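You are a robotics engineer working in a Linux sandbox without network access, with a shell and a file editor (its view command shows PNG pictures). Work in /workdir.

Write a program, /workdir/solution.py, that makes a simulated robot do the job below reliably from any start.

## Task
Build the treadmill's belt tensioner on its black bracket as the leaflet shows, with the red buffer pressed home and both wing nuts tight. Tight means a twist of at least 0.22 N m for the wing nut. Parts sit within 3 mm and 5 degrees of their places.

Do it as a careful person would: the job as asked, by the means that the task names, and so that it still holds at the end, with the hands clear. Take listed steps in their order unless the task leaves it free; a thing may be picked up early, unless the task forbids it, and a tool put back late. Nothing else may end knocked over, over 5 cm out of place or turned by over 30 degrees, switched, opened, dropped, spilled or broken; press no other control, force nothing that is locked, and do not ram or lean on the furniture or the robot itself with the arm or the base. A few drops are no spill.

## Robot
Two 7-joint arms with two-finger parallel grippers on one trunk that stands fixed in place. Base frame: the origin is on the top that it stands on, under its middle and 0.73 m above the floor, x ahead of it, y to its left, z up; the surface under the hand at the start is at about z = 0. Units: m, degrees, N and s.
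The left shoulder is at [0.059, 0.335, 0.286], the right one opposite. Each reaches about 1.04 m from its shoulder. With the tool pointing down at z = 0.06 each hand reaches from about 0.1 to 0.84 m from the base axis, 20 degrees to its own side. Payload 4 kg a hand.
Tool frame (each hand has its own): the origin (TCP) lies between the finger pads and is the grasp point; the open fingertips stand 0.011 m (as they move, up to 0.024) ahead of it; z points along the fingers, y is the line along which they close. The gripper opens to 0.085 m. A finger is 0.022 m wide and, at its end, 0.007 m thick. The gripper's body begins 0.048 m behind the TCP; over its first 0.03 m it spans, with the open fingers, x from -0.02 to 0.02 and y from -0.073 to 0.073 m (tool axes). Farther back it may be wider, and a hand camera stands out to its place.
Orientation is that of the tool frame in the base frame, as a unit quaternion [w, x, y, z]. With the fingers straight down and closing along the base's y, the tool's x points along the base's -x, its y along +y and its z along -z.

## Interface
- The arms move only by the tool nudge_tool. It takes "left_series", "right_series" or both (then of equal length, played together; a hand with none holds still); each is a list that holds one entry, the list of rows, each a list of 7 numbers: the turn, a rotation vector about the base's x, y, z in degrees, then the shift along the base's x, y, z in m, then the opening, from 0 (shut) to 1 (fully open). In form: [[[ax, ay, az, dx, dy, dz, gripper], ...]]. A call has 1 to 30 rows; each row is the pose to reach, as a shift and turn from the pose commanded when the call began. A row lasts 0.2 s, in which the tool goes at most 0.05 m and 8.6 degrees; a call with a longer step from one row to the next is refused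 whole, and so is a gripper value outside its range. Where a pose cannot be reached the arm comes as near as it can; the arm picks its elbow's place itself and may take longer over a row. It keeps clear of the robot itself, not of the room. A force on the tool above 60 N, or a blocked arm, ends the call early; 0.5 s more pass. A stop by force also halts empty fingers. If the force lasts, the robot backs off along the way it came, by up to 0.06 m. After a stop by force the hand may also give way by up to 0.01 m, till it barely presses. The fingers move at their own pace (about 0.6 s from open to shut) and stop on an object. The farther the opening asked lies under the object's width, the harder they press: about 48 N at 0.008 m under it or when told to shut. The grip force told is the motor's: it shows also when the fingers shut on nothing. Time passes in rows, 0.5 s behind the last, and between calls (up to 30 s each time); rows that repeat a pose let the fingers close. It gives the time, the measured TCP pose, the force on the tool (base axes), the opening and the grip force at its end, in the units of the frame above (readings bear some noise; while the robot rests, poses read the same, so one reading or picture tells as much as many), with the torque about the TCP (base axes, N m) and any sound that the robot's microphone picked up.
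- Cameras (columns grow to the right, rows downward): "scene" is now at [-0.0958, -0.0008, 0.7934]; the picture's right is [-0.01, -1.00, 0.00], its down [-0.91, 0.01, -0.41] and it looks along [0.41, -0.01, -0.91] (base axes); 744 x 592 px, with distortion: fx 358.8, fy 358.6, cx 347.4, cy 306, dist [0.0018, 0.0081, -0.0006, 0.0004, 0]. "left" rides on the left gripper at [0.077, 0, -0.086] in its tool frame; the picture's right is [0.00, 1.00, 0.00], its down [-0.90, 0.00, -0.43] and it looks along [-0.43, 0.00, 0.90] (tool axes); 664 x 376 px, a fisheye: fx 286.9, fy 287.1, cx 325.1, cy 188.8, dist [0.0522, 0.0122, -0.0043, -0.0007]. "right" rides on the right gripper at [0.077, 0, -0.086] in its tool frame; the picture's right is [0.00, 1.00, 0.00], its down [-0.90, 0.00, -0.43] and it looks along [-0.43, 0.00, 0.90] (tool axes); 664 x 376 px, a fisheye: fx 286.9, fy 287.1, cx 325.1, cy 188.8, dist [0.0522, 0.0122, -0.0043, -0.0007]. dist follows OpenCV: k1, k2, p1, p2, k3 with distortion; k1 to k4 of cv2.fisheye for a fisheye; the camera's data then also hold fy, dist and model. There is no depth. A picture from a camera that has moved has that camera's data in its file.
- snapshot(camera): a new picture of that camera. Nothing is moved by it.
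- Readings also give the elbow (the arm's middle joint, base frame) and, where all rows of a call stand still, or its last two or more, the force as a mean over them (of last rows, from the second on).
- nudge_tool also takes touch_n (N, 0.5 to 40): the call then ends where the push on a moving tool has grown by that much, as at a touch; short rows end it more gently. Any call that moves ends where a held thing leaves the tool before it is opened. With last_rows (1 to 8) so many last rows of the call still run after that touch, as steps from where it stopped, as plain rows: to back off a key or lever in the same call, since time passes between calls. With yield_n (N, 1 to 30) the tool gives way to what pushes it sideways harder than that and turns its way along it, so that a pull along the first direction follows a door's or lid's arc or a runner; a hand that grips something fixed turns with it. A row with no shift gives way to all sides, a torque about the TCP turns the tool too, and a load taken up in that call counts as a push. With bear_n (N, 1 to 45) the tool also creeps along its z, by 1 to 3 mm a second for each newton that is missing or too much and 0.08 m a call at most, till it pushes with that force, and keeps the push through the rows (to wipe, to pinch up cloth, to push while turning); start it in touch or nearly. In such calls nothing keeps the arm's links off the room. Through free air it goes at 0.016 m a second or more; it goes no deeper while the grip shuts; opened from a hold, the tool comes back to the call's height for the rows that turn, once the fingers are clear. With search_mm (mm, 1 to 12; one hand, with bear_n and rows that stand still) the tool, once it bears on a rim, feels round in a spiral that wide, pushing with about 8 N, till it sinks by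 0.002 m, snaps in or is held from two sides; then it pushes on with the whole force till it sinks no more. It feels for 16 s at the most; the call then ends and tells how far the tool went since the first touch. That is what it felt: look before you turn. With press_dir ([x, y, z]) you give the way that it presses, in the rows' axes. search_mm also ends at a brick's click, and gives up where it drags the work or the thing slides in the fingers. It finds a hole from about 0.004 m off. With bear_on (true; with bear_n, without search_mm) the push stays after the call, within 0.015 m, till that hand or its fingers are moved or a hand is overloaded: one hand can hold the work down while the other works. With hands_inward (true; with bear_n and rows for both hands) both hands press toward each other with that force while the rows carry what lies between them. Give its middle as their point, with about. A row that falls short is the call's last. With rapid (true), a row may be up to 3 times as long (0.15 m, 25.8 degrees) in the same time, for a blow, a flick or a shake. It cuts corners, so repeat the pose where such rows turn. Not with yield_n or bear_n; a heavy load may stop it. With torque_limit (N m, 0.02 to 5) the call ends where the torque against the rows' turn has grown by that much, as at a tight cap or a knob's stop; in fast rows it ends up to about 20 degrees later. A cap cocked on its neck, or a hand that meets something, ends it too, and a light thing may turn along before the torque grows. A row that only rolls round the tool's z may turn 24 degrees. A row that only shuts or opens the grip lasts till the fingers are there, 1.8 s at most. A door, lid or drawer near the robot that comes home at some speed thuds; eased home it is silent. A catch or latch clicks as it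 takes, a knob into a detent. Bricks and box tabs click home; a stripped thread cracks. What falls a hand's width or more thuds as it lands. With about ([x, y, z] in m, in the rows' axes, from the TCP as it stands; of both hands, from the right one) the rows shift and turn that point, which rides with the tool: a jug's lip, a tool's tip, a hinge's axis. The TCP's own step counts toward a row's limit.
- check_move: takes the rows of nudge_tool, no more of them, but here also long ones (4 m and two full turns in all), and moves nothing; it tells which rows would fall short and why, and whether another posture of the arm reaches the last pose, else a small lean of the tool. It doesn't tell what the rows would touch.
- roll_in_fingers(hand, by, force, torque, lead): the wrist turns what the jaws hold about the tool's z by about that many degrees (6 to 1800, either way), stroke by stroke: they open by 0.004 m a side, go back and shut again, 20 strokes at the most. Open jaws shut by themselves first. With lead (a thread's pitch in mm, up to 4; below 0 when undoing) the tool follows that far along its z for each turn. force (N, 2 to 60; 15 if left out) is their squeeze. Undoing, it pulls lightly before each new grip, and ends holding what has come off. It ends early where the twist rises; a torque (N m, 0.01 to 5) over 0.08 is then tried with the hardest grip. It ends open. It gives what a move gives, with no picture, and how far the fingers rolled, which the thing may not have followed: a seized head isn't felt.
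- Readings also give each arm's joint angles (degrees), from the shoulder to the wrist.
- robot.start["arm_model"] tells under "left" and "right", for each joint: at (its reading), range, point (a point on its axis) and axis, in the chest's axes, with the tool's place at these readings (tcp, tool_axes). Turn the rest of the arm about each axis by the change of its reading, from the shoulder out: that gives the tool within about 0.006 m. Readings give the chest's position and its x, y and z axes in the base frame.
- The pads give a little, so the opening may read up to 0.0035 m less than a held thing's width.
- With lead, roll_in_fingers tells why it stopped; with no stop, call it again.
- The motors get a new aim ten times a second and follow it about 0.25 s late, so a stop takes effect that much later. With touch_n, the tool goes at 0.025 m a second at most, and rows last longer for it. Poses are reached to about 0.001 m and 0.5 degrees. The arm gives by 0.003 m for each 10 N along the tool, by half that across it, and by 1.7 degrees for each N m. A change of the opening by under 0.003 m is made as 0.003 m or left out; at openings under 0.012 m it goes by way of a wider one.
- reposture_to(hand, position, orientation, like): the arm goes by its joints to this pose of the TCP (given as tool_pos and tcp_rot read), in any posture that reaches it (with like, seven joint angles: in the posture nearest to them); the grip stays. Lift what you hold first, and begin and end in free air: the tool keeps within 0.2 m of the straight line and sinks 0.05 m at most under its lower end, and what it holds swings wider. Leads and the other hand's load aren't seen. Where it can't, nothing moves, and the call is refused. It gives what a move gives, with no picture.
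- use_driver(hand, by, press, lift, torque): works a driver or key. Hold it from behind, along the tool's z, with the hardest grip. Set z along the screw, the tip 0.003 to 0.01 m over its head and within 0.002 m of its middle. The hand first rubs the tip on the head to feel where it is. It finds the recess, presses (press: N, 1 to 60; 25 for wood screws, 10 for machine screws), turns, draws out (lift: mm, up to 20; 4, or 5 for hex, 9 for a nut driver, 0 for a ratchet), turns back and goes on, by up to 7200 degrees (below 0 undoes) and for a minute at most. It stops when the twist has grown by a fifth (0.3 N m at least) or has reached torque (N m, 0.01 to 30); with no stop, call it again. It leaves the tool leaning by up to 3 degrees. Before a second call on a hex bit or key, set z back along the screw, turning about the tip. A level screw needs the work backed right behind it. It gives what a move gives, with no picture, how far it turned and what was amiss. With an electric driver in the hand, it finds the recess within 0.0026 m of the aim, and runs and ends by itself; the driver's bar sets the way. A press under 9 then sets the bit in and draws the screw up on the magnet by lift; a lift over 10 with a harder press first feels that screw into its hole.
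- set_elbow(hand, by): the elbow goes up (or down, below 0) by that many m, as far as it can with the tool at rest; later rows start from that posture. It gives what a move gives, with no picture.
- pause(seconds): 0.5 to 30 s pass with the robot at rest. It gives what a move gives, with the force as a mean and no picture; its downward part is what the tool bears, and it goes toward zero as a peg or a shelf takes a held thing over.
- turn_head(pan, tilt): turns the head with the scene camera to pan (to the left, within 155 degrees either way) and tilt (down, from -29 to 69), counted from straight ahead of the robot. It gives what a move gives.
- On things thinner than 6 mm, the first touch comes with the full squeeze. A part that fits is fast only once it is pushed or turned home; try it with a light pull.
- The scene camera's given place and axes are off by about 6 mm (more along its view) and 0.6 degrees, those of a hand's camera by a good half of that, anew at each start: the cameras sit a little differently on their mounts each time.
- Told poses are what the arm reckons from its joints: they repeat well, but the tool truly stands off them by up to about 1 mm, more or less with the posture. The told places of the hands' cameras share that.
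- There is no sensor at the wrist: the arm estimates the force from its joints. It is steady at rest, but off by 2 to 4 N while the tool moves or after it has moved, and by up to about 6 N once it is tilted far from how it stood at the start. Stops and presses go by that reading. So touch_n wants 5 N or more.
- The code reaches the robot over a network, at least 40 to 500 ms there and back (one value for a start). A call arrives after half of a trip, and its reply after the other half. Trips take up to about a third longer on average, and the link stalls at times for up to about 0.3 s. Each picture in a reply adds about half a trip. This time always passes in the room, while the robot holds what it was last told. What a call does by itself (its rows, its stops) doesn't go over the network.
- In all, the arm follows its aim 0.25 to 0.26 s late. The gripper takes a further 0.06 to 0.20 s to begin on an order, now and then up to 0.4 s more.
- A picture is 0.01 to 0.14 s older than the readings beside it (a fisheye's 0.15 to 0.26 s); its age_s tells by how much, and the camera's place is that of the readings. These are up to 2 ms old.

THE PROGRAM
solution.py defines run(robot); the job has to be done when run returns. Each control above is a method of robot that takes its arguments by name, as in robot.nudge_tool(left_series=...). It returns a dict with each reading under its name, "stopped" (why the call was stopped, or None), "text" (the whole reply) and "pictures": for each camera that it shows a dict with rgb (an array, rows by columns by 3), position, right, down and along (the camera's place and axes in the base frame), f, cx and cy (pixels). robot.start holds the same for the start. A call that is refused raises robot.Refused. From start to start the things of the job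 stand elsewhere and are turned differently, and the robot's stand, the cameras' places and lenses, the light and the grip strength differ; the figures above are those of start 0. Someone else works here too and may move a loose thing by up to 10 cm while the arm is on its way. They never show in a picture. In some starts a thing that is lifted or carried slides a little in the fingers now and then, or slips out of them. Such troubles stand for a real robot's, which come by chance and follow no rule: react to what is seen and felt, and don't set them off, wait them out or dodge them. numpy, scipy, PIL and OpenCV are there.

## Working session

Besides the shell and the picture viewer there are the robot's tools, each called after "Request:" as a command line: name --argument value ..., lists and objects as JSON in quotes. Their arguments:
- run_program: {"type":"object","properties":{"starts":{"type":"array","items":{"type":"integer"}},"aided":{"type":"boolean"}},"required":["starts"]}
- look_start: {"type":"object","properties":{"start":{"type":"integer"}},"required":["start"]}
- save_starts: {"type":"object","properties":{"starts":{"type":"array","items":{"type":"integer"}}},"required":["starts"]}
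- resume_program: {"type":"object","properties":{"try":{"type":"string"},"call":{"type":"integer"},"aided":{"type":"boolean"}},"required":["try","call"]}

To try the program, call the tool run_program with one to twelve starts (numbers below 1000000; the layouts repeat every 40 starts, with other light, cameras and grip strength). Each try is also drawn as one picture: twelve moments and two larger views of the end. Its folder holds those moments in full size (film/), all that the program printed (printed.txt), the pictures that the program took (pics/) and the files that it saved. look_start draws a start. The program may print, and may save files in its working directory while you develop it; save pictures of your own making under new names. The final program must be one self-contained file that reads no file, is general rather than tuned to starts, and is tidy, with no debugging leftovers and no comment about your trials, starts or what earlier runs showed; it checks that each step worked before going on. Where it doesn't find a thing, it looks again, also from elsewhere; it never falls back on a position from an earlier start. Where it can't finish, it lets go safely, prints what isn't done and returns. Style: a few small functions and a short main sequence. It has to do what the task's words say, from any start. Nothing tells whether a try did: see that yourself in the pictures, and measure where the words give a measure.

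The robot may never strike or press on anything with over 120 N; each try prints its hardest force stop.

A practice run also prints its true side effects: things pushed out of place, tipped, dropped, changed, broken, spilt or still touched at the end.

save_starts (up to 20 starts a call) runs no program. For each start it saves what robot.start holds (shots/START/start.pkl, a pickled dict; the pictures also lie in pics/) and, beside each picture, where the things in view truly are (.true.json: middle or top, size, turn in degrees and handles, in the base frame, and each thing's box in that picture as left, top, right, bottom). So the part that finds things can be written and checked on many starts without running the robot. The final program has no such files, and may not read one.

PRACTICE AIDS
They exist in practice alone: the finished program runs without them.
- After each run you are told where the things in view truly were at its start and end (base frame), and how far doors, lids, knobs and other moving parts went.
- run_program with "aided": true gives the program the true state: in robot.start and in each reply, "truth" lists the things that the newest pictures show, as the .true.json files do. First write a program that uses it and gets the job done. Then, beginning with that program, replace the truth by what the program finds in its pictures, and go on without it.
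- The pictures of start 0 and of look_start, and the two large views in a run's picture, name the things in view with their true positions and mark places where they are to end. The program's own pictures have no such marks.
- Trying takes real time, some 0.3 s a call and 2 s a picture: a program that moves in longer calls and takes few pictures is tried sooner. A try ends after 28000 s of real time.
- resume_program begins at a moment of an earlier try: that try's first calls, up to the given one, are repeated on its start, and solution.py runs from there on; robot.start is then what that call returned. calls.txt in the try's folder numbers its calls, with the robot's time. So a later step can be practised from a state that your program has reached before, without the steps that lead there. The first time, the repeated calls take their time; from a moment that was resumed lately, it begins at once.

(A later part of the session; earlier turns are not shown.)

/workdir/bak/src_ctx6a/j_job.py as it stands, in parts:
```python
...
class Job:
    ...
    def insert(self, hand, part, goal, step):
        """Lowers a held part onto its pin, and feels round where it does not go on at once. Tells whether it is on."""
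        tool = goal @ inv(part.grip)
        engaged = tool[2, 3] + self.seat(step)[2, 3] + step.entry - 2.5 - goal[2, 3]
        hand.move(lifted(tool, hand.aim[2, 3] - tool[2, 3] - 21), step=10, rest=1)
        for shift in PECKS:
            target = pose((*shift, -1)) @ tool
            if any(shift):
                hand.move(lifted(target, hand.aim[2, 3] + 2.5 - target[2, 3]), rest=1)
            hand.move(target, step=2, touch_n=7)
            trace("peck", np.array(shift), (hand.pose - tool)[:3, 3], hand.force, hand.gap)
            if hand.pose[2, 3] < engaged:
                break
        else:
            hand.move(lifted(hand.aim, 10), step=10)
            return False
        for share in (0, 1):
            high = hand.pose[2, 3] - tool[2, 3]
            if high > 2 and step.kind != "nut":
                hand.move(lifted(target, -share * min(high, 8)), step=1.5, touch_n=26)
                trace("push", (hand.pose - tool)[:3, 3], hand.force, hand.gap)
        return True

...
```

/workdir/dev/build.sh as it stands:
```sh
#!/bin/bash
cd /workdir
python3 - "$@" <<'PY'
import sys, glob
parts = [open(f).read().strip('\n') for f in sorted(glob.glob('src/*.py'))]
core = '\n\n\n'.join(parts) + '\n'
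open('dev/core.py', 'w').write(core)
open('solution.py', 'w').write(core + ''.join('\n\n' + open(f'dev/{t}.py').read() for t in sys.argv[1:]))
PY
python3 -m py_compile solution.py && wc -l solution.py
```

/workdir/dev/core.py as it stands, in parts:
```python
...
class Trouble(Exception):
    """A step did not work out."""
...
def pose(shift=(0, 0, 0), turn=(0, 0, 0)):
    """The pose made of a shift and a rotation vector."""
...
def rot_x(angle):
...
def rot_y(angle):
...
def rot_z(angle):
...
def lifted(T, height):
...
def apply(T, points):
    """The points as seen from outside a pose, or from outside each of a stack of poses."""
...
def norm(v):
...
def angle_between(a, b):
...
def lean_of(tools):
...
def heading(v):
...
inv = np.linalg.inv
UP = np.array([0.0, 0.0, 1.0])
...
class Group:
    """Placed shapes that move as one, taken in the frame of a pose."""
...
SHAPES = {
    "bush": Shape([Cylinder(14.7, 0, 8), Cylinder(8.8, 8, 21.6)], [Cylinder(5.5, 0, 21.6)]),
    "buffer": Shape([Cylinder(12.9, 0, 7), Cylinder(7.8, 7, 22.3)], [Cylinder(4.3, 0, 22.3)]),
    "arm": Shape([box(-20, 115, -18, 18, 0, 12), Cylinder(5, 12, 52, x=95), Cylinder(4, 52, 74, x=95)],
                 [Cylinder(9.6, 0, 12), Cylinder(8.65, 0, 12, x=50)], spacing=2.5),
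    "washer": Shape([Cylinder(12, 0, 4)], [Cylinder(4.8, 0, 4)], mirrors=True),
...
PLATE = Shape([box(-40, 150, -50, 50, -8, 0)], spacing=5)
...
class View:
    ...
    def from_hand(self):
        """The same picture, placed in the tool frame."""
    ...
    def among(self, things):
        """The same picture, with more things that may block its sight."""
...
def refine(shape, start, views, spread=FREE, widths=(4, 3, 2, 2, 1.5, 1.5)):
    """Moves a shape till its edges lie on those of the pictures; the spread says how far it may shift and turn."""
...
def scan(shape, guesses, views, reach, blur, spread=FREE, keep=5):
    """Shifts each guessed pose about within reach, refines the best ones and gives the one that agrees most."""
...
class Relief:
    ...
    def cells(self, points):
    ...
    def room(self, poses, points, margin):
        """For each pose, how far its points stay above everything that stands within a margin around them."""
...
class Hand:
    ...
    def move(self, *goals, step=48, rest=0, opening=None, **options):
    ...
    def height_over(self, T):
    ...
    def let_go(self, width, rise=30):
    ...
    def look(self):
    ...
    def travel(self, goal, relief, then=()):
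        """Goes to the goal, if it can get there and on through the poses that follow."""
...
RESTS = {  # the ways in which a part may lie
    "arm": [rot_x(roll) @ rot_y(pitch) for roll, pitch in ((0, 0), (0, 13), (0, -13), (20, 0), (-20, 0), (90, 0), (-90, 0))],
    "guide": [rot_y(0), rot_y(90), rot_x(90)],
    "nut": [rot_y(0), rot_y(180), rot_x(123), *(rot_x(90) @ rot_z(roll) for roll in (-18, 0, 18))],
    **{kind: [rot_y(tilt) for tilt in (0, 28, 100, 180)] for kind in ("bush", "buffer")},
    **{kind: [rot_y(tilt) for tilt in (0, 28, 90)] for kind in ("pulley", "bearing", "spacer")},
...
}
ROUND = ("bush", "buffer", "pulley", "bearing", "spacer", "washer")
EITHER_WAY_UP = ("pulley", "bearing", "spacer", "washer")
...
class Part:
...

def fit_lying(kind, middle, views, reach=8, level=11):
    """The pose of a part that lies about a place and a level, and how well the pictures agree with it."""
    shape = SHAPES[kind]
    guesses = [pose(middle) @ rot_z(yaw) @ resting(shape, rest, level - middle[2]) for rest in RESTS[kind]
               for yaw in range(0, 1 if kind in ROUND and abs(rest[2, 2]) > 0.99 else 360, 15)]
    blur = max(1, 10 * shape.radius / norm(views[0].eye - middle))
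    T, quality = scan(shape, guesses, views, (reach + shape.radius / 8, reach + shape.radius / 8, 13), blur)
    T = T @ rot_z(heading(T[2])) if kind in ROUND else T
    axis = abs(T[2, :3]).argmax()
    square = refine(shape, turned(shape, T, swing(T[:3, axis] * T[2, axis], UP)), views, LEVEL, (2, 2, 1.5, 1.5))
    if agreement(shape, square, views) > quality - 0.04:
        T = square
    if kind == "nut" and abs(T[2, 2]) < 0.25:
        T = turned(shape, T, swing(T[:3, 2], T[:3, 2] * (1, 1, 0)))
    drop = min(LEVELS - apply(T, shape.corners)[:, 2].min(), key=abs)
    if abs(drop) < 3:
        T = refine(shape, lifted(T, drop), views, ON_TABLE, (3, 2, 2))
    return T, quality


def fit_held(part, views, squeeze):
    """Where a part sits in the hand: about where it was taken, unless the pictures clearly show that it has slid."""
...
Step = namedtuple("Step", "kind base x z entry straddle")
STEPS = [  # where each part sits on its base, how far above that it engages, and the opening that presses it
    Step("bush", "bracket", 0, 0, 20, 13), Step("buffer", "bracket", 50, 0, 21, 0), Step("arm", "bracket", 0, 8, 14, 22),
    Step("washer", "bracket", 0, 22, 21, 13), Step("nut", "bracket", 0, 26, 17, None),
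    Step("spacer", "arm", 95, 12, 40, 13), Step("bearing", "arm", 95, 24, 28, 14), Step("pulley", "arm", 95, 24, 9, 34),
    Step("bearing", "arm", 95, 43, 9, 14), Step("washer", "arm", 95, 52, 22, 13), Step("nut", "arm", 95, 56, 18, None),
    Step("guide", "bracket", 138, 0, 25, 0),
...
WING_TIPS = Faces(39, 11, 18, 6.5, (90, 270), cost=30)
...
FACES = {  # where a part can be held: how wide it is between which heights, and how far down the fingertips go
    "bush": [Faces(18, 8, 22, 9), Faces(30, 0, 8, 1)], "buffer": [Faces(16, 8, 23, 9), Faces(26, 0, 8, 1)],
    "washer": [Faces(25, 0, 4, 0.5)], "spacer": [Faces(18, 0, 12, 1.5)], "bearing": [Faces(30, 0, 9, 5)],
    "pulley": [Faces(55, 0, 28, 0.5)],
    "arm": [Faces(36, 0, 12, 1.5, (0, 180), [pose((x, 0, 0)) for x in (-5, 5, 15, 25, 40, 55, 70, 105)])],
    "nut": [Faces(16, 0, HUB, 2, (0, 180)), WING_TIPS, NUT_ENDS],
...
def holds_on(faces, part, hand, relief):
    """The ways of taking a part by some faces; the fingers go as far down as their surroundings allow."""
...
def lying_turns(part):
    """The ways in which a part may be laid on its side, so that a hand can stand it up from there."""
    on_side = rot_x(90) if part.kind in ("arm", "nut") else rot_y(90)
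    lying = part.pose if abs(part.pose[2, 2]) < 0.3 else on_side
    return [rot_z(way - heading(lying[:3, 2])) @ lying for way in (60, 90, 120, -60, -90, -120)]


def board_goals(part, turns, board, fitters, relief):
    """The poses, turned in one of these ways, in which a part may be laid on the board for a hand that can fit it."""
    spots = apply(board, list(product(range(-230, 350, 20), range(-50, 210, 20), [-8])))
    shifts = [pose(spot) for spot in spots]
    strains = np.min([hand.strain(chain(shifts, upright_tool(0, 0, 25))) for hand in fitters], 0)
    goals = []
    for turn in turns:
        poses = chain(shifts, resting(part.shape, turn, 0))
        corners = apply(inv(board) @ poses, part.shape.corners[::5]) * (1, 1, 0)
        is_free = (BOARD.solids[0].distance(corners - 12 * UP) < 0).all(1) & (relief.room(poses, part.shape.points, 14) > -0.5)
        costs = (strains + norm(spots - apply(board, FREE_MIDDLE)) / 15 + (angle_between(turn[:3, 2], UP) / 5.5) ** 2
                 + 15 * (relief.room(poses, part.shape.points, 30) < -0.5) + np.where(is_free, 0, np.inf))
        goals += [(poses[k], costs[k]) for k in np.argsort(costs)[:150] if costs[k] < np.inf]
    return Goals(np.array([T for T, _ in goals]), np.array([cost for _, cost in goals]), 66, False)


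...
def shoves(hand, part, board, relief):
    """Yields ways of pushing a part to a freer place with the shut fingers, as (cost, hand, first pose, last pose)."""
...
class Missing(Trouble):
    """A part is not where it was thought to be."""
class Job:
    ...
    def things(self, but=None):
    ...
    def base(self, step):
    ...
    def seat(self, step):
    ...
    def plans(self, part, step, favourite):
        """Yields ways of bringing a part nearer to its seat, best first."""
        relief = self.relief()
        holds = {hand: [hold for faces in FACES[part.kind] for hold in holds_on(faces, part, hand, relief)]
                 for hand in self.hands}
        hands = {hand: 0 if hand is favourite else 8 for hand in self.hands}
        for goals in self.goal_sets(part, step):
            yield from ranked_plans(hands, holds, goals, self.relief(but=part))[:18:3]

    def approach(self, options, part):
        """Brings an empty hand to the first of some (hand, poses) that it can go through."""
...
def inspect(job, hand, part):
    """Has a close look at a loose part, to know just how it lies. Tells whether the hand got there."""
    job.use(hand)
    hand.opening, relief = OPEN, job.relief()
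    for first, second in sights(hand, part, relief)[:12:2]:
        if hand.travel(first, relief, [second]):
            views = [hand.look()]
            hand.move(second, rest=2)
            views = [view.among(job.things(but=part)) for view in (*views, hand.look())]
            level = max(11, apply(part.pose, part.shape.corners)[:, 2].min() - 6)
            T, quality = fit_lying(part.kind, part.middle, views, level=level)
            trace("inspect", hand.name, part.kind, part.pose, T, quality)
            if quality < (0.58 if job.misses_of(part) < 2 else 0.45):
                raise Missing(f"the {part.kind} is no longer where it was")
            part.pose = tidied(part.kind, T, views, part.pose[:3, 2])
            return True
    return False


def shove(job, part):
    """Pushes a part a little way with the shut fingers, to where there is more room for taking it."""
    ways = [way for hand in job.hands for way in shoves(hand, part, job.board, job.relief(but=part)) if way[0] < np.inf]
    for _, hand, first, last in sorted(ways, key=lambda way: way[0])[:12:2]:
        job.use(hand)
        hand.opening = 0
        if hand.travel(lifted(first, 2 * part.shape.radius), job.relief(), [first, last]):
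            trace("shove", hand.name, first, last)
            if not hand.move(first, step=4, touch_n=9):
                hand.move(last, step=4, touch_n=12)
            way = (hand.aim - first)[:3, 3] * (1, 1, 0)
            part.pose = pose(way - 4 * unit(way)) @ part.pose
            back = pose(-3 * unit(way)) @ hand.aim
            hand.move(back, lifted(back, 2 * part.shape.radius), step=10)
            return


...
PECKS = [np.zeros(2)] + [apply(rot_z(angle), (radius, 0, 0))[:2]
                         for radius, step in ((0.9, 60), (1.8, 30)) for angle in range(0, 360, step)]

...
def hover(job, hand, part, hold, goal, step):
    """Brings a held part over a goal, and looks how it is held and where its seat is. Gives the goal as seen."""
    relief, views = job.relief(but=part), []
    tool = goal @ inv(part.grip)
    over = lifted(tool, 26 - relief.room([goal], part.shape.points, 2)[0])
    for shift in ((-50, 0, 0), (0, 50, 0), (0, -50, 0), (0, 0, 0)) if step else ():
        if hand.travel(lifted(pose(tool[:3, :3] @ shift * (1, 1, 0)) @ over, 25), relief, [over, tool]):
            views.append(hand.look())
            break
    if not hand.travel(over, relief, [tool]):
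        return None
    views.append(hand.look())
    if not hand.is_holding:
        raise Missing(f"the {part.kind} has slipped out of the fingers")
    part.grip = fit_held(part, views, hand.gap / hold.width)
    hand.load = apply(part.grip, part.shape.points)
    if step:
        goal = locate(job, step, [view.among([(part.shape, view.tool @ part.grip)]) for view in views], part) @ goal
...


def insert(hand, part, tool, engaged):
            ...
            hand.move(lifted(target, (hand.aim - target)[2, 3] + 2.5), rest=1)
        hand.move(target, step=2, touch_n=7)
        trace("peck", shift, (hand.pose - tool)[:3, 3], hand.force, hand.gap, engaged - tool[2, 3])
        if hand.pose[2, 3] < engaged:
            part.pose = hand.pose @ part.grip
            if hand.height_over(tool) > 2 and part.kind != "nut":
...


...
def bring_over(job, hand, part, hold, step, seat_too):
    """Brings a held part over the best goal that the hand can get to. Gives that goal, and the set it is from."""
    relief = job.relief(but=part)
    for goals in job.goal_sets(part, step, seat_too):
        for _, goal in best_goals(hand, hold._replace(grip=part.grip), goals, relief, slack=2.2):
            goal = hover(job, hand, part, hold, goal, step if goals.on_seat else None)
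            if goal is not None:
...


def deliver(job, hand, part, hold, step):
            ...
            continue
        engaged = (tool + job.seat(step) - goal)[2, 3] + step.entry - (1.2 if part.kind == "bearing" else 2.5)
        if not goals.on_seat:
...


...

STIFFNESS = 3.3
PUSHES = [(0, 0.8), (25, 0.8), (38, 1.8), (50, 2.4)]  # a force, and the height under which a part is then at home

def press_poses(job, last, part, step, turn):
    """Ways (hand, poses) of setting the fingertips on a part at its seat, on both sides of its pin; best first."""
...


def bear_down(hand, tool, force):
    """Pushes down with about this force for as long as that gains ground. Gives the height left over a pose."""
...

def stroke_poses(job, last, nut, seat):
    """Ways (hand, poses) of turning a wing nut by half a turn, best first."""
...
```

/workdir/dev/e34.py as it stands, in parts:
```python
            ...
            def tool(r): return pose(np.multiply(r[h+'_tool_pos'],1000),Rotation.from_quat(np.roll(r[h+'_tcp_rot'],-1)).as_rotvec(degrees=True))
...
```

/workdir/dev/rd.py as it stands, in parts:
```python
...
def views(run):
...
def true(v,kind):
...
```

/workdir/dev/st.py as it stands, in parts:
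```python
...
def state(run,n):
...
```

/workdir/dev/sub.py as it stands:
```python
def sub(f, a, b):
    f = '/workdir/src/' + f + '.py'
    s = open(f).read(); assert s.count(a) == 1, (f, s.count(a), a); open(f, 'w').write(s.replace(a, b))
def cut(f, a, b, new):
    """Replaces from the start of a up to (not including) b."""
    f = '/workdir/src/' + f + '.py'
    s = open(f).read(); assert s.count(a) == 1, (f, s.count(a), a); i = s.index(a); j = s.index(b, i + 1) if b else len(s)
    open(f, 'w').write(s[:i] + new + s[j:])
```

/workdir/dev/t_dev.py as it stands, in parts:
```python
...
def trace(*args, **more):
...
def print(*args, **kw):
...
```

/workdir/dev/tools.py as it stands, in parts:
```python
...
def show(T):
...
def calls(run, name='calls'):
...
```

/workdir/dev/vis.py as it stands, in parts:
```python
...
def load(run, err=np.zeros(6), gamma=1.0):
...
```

View /tmp/s.png

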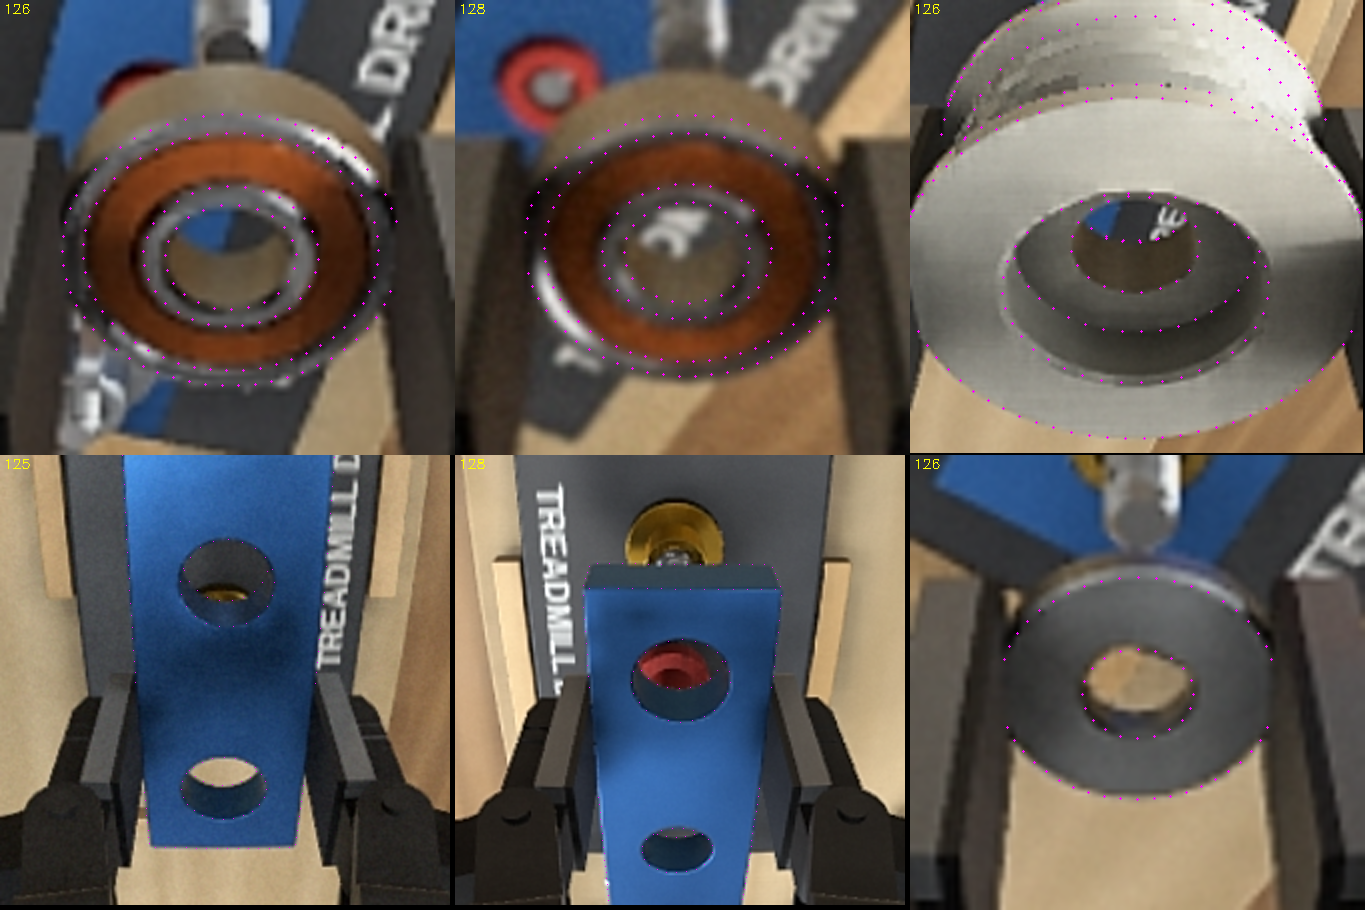

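```bash
cd /workdir && cat > dev/e36.py <<'EOF'
"""Collects hovers (views, grip, base members, truth) for offline fitting."""
from rd import *
import glob
out=[]
for f in sorted(glob.glob(f'/workdir/runs/{sys.argv[1]}*/trace.pkl')):
    run=f.split('/')[-2]; Tr=calls(run,'trace'); V=views(run); fresh=False
    for i,(n,a,m) in enumerate(Tr):
        if a[0]=='fetch': st=m; fresh=True
        if a[0]=='held' and Tr[i+1][1][0]=='base' and fresh:
            fresh=False; last=next(v for v in V if v.n==n)
            vs=[copy.copy(v) for v in V if n-10<v.n<=n and v.force>2.5 and v.hand==last.hand]
            for v in vs: v.rgb=(v.rgb*255+.5).astype(np.uint8); v.__dict__.pop('edge_maps',None)
            out.append((run,n,a[1],m['grip'],m['squeeze'],st,vs))
pickle.dump(out,open(f'/tmp/hov{sys.argv[1]}.pkl','wb')); print(len(out))
EOF
cat > dev/e37.py <<'EOF'
from rd import *
from collections import defaultdict
D=pickle.load(open(f'/tmp/hov{sys.argv[1]}.pkl','rb')); R=defaultdict(list)
def near(v,kind,p,r=12):
    ts=[t for t in true(v,kind) if norm(t[0]-p)<r]
    return min(ts,key=lambda t:norm(t[0]-p)) if ts else None
HELD={'now':(1.5,.3,.4,.7,1,.7),'zfix':(1.5,.3,.03,.7,1,.7),'rigid':(1.5,.3,.03,.1,.1,.7)}
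BASE={'now':(3,3,.3,.01,.01,1.5),'zfix':(3,3,.01,.01,.01,1.5),'zfree':(3,3,3,.01,.01,1.5)}
for run,n,kind,grip,squeeze,st,vs in D:
    vs=[copy.copy(v) for v in vs]
    for v in vs: v.rgb=v.rgb.astype(np.float32)/255
    k=len(st['fitted'])-1; step=STEPS[k]; S=SHAPES[kind]; v=vs[-1]; Rt=v.tool[:3,:3]
    fitted=[Part(*p) for p in st['fitted']]; base=next(p for p in fitted if p.kind==step.base)
    t=near(v,kind,apply(v.tool@grip,S.middle))
    shape=Group([(S,np.diag([1,squeeze if kind=='buffer' else 1,1,1])@grip)],grip)
    if t:
        for name,sp in HELD.items():
            G=refine(shape,grip,[u.from_hand() for u in vs],sp); R[k,kind,'held',name].append(((apply(v.tool@G,S.middle)-t[0])*(1,1,0))@Rt)
    members=[base]+[p for d,p in zip(STEPS,fitted[1:]) if d.base==step.base and d.kind in ROUND]
    group=Group(members+[(PLATE,base.pose)]*(base.kind=='bracket'),base.pose)
    ws=[u.among([(S,u.tool@grip)]).among(p for p in fitted if p not in members) for u in vs]
    tb=[x for u in vs[::-1] for x in u.truth if x['name']==('swing arm' if base.kind=='arm' else 'tensioner bracket')]
    if not tb: continue
    c=1000*np.array(tb[0]['centre']); mid=(47.5,0,0) if base.kind=='arm' else (55,0,0)
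    for name,sp in BASE.items():
        T=refine(group,base.pose,ws,sp,(7,5,4,3,2,2,1.5,1.5)); R[k,kind,'seat',name].append(((apply(T,mid)-c)*(1,1,0))@Rt)
for k,kind in sorted({key[:2] for key in R}):
    print(k,kind[:4],*(f"{w[0]}:{nm} {np.mean(R[k,kind,w,nm],0)[0]:.1f}±{np.std(R[k,kind,w,nm],0)[0]:.1f}/{np.sqrt(np.mean(np.square(R[k,kind,w,nm]),0))[1]:.1f}" for w,N in(('held',HELD),('seat',BASE)) for nm in N if R[k,kind,w,nm]))
EOF
export OMP_NUM_THREADS=1; dev/py e36.py 021; dev/py e37.py 021
```

```text
130
0 bush h:now 0.4±0.6/0.5 h:zfix 0.5±0.5/0.5 h:rigid 0.5±0.5/0.5 s:now 0.5±0.4/0.5 s:zfix 0.6±0.4/0.5 s:zfree 0.1±0.5/0.6
1 buff h:now 0.5±0.6/0.9 h:zfix 0.5±0.5/0.9 h:rigid 0.5±0.6/0.9 s:now 0.4±0.5/0.5 s:zfix 0.5±0.5/0.5 s:zfree 0.4±0.5/0.5
2 arm h:now 0.2±0.5/0.4 h:zfix 0.7±0.4/0.5 h:rigid 0.7±0.5/0.5 s:now 0.2±0.8/0.5 s:zfix 0.1±0.8/0.5 s:zfree 0.7±0.8/0.4
3 wash h:now 0.6±0.4/0.4 h:zfix 0.6±0.4/0.4 h:rigid 0.6±0.4/0.4 s:now 0.7±0.6/0.4 s:zfix 0.7±0.6/0.4 s:zfree 0.6±0.6/0.4
4 nut h:now -0.0±0.8/0.6 h:zfix -0.0±0.8/0.6 h:rigid 0.1±0.7/0.6 s:now 0.8±0.7/0.6 s:zfix 0.8±0.7/0.6 s:zfree 0.8±0.8/0.6
5 spac h:now 0.5±0.5/0.6 h:zfix 0.6±0.5/0.6 h:rigid 0.6±0.5/0.6 s:now 0.3±0.7/0.6 s:zfix 0.3±0.7/0.6 s:zfree 0.0±0.6/0.6
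6 bear h:now 1.4±0.6/0.7 h:zfix 1.4±0.6/0.7 h:rigid 1.4±0.7/0.7 s:now 0.6±0.7/0.7 s:zfix 0.6±0.7/0.7 s:zfree 0.4±0.7/0.7
7 pull h:now 1.6±0.4/0.5 h:zfix 1.2±0.4/0.5 h:rigid 1.3±0.4/0.5 s:now 0.9±0.7/0.8 s:zfix 0.9±0.7/0.8 s:zfree 0.8±0.7/0.8
8 bear h:now 0.2±0.7/0.5 h:zfix 0.3±0.6/0.5 h:rigid 0.3±0.7/0.5 s:now 0.1±0.6/0.6 s:zfix 0.0±0.6/0.6 s:zfree 0.2±0.7/0.6
9 wash h:now 0.5±0.5/0.4 h:zfix 0.6±0.5/0.4 h:rigid 0.6±0.5/0.4 s:now 0.4±0.5/0.5 s:zfix 0.4±0.5/0.5 s:zfree 0.6±0.5/0.5
10 nut h:now -0.1±0.6/0.4 h:zfix -0.0±0.6/0.4 h:rigid 0.1±0.6/0.4 s:now 0.4±0.8/0.6 s:zfix 0.4±0.8/0.6 s:zfree 0.7±0.9/0.6
11 guid h:now -0.3±0.7/0.8 h:zfix -0.1±1.0/0.8 h:rigid -0.0±1.1/0.8 s:now 0.6±0.8/0.7 s:zfix 0.6±0.8/0.7 s:zfree 0.5±1.0/0.6
```

```bash
cd /workdir && cat > /tmp/p.py <<'EOF'
from sub import *
# placing
sub('l_place','((0.9, 60), (1.8, 30))','((0.9, 60), (1.8, 30), (2.7, 20))')
cut('l_place','    for shift in ((-50, 0, 0), (0, 50, 0)','    if not hand.travel(over','''    for shift in ((0, 50, 0), (-50, 0, 0), (0, -50, 0)) if step else ():
        if hand.travel(lifted(pose(tool[:3, :3] @ shift * (1, 1, 0)) @ over, 25), relief, [over, tool]):
            views.append(hand.look())
''')
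sub('l_place','fit_held(part, views, hand.gap','fit_held(part, views[-2:], hand.gap')
sub('l_place','''        hand.move(target, step=2, touch_n=7)
''','''        hand.move(target, step=2, touch_n=7)
        if part.kind == "arm" and 0 < hand.pose[2, 3] - engaged < 1.8:
            hand.move(target, step=1.5, touch_n=19)
''')
sub('l_place',' + step.entry - (1.2 if part.kind == "bearing" else 2.5)',' + step.entry - 2.5')
sub('i_plan','Step("bearing", "arm", 95, 24, 28, 14)','Step("bearing", "arm", 95, 24, 29.7, 14)')
sub('i_plan','Step("bearing", "arm", 95, 43, 9, 14)','Step("bearing", "arm", 95, 43, 14, 14)')
# pressing
cut('m_fasten','STIFFNESS = 3.3','def press_poses','''STIFFNESS, HARDEST = 3.3, 51


''')
cut('m_fasten','def bear_down','def stroke_poses','''def bear_down(hand, tool, is_home):
    """Pushes ever harder, till a part is at home or gives way no more. Gives the height that is left over a pose."""
    high = hand.height_over(tool)
    for _ in range(25):
        trace("press", hand.force[2], high, hand.force, hand.gap, hand.heard)
        if is_home(high):
            break
        hand.move(lifted(hand.aim, -min((HARDEST - hand.force[2]) / STIFFNESS, 5)), step=2, rest=1)
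        gain, high = high - hand.height_over(tool), hand.height_over(tool)
        if gain < 0.25 and hand.force[2] > HARDEST - 4:
            break
    return high


def press(job, last, part, step, again):
    """Presses a part home, as told by the height of the fingertips, or by the snap of the buffer."""
    def has_snapped():
        return part.kind == "buffer" and "snap" in last.heard + hand.heard

    def is_home(high):
        return has_snapped() or high < (-1.2 if part.kind == "buffer" else 0.9) and (part.kind != "arm" or hand.force[2] > 15)

    hand, (tool,) = job.approach(press_poses(job, last, part, step, 90 * again), part)
    hand.move(opening=step.straddle, rest=1)
    if hand.gap > step.straddle + 4:
        part.pose = lifted(part.pose, 15)
        hand.let_go(hand.gap, 15)
        raise Trouble(f"the {part.kind} sits too high on its pin")
    hand.move(lifted(tool, -4), step=2, touch_n=9)
    if again:
        hand.move(*[pose((*shift, hand.height_over(tool) - 4)) @ tool for shift in PECKS[18::-1]], step=1)
    high = bear_down(hand, tool, is_home)
    hand.move(lifted(tool, high + 3), step=3)
    hand.let_go(step.straddle, 8)
    if high < (-1.2 if part.kind == "buffer" else -2.5) and not has_snapped():
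        raise Missing(f"the {part.kind} is not on its pin")
    part.pose = lifted(job.seat(step), high * (high > 2.4))
    if high > 2.4 and not has_snapped():
        raise Trouble(f"the {part.kind} sticks on its pin")


''')
# nuts at the edge, odd poses
sub('j_table','''        holds = {hand: [hold for faces in FACES[part.kind] for hold in holds_on(faces, part, hand, relief)]
                 for hand in self.hands}
''','''        is_level = np.ptp(self.ground.heights[self.ground.cells(apply(part.pose, part.shape.corners))]) < 1
        usable = [faces for faces in FACES[part.kind] if is_level or faces is not WING_TIPS]
        holds = {hand: [hold for faces in usable for hold in holds_on(faces, part, hand, relief)] for hand in self.hands}
''')
cut('i_plan','    on_side = rot_x(90)','def board_goals','''    sides = {"arm": [rot_x(90)], "nut": [rot_x(90), rot_x(123), rot_x(150)]}.get(part.kind, [rot_y(90)])
    sides = [part.pose] if abs(part.pose[2, 2]) < 0.3 else sides
    return [rot_z(way - heading(side[:3, 2])) @ side for side in sides for way in (60, 90, 120, -60, -90, -120)]


''')
sub('h_find','ROUND = (','ANY_WAY = [rot_x(tilt) @ rot_z(roll) for tilt in range(15, 180, 30) for roll in range(0, 180, 30)]\nROUND = (')
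sub('h_find','def fit_lying(kind, middle, views, reach=8, level=11):','def fit_lying(kind, middle, views, level=11, rests=None):')
sub('h_find','for rest in RESTS[kind]\n','for rest in rests or RESTS[kind]\n')
sub('h_find','''    T, quality = scan(shape, guesses, views, (reach + shape.radius / 8, reach + shape.radius / 8, 13), blur)
''','''    reach = 8 + shape.radius / 8
    T, quality = scan(shape, guesses, views, (reach, reach, 13), blur)
''')
sub('k_take','''            T, quality = fit_lying(part.kind, part.middle, views, level=level)
''','''            T, quality = fit_lying(part.kind, part.middle, views, level)
            if quality < 0.62:
                T, quality = max((T, quality), fit_lying(part.kind, part.middle, views, level, ANY_WAY), key=lambda fit: fit[1])
''')
sub('k_take','else 0.45):','else 0.4):')
sub('k_take','''    ways = [way for hand in job.hands for way in shoves(hand, part, job.board, job.relief(but=part)) if way[0] < np.inf]
''','''    relief = job.relief(but=part)
    part.pose = lifted(part.pose, -relief.room([part.pose], part.shape.points, 0)[0])
    ways = [way for hand in job.hands for way in shoves(hand, part, job.board, relief) if way[0] < np.inf]
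''')
EOF
dev/py /tmp/p.py 2>&1 | tail -3; dev/build.sh t_log t_dev; export OMP_NUM_THREADS=1
cat > dev/e38.py <<'EOF'
"""Refits an inspection of a logged run, and plans from there."""
from rd import *
from st import state
for a in sys.argv[1:]:
    run,n=a.split(':'); n=int(n); V=views(run); job,step,part=state(run,n)
    t=next(t for c,t,m in calls(run,'trace') if c==n and t[0]=='inspect'); part.pose=t[3]
    vs=[v.among(job.things(but=part)) for v in V if n-3<v.n<=n]; tr=min(true(vs[0],part.kind),key=lambda t:norm(t[0]-part.middle))
    level = max(11, apply(part.pose, part.shape.corners)[:, 2].min() - 6); print(a,'true',tr[0],tr[1]['tilt'],tr[1]['yaw'])
    for rests in (None,ANY_WAY):
        t0=time.time(); T,q=fit_lying(part.kind,part.middle,vs,level,rests); print('  ',apply(T,part.shape.middle),show(T)[20:],round(q,2),round(time.time()-t0))
    part.pose=T
    print('  ',[(round(c),h.name[0],x.width,round(lean_of(T@inv(x.grip))),round(lean_of(g@inv(x.grip))),round(angle_between(g[:3,2],UP))) for c,h,x,g in islice(job.plans(part,step,None),4)])
    relief=job.relief(but=part); part.pose=lifted(part.pose,-relief.room([part.pose],part.shape.points,0)[0])
    W=sorted([w for h in job.hands for w in shoves(h,part,job.board,relief)],key=lambda w:w[0]); print('  shoves',len(W),[(round(w[0]),w[2][:3,3].round(),w[3][:3,3].round()) for w in W[:1]])
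EOF
dev/py e38.py 021_start132:500 021_start132:513 021_start132:546
```

```text
1616 solution.py
021_start132:500 true [ 483. -249.   16.] 90 148.0
   [ 483.7  -248.92   17.15] 7.15] tilt 90.0 az 58 yaw 147.7 0.73 1
   [ 484.13 -248.7    18.54] 8.54] tilt 90.0 az 54 yaw 143.9 0.72 5
   [(353, 'r', 19, 4, 4, 90), (356, 'r', 19, 4, 4, 90), (357, 'r', 19, 6, 6, 90), (361, 'r', 19, 6, 6, 90)]
  shoves 118 [(166, array([ 480., -273.,   35.]), array([ 488., -228.,   35.]))]
021_start132:513 true [ 487. -243.   14.] 146 131.0
   [ 484.32 -248.9    14.04] 4.04] tilt 180.0 az 88 yaw 120.3 0.45 1
   [ 485.52 -249.81   28.83] 9.22] tilt 16.1 az 35 yaw -64.6 0.47 5
   [(48, 'r', 16, 16, 0, 0), (51, 'r', 16, 16, 0, 0), (52, 'r', 16, 17, 10, 0), (54, 'r', 16, 17, 10, 0)]
  shoves 258 [(142, array([ 501., -277.,   35.]), array([ 479., -238.,   35.]))]
021_start132:546 true [ 487. -243.   14.] 146 131.0
   [ 484.21 -249.     14.26] 4.26] tilt 180.0 az 113 yaw 119.3 0.46 1
   [ 484.81 -249.05   25.55] 5.99] tilt 16.9 az 37 yaw -64.4 0.45 5
   [(48, 'r', 16, 17, 0, 0), (51, 'r', 16, 17, 0, 0), (52, 'r', 16, 18, 10, 0), (54, 'r', 16, 18, 10, 0)]
  shoves 258 [(141, array([ 501., -276.,   35.]), array([ 478., -237.,   35.]))]
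```

```bash
cd /workdir && ls src dev | head -120 && wc -l src/*.py && cat dev/build.sh
```

```text
dev:
004_start0.npy
005_start2.npy
E80.npy
base.py
build.sh
c1.py
cal1.py
cal2.py
cal3.py
cal4.py
cal5.py
core.py
data.py
dims.py
dims2.py
dims3.py
e1.py
e10.py
e11.py
e12.py
e13.py
e14.py
e15.py
e16.py
e17.py
e18.py
e19.py
e2.py
e20.py
e21.py
e22.py
e23.py
e24.py
e25.py
e26.py
e27.py
e28.py
e29.py
e3.py
e30.py
e31.py
e32.py
e33.py
e34.py
e35.py
e36.py
e37.py
e38.py
e4.py
e5.py
e6.py
e7.py
e8.py
e9.py
ins.sh
lines.npy
lines2.npy
lines3.npy
py
rd.py
ref.pkl
sheet.py
smoke.py
st.py
sub.py
t_collect.py
t_dev.py
t_head.py
t_log.py
t_motion.py
t_only.py
t_p.py
t_probe1.py
t_survey.py
tools.py
tr.sh
truth.py
vis.py

src:
a_geom.py
b_shapes.py
c_parts.py
d_view.py
e_fit.py
f_room.py
g_hand.py
h_find.py
i_plan.py
j_table.py
k_take.py
l_place.py
m_fasten.py
n_main.py
  105 src/a_geom.py
  133 src/b_shapes.py
   26 src/c_parts.py
  109 src/d_view.py
   90 src/e_fit.py
   74 src/f_room.py
  177 src/g_hand.py
  184 src/h_find.py
  153 src/i_plan.py
  105 src/j_table.py
   99 src/k_take.py
   95 src/l_place.py
  147 src/m_fasten.py
   35 src/n_main.py
 1532 total
#!/bin/bash
cd /workdir
python3 - "$@" <<'PY'
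import sys, glob
parts = [open(f).read().strip('\n') for f in sorted(glob.glob('src/*.py'))]
core = '\n\n\n'.join(parts) + '\n'
open('dev/core.py', 'w').write(core)
open('solution.py', 'w').write(core + ''.join('\n\n' + open(f'dev/{t}.py').read() for t in sys.argv[1:]))
PY
python3 -m py_compile solution.py && wc -l solution.py
```

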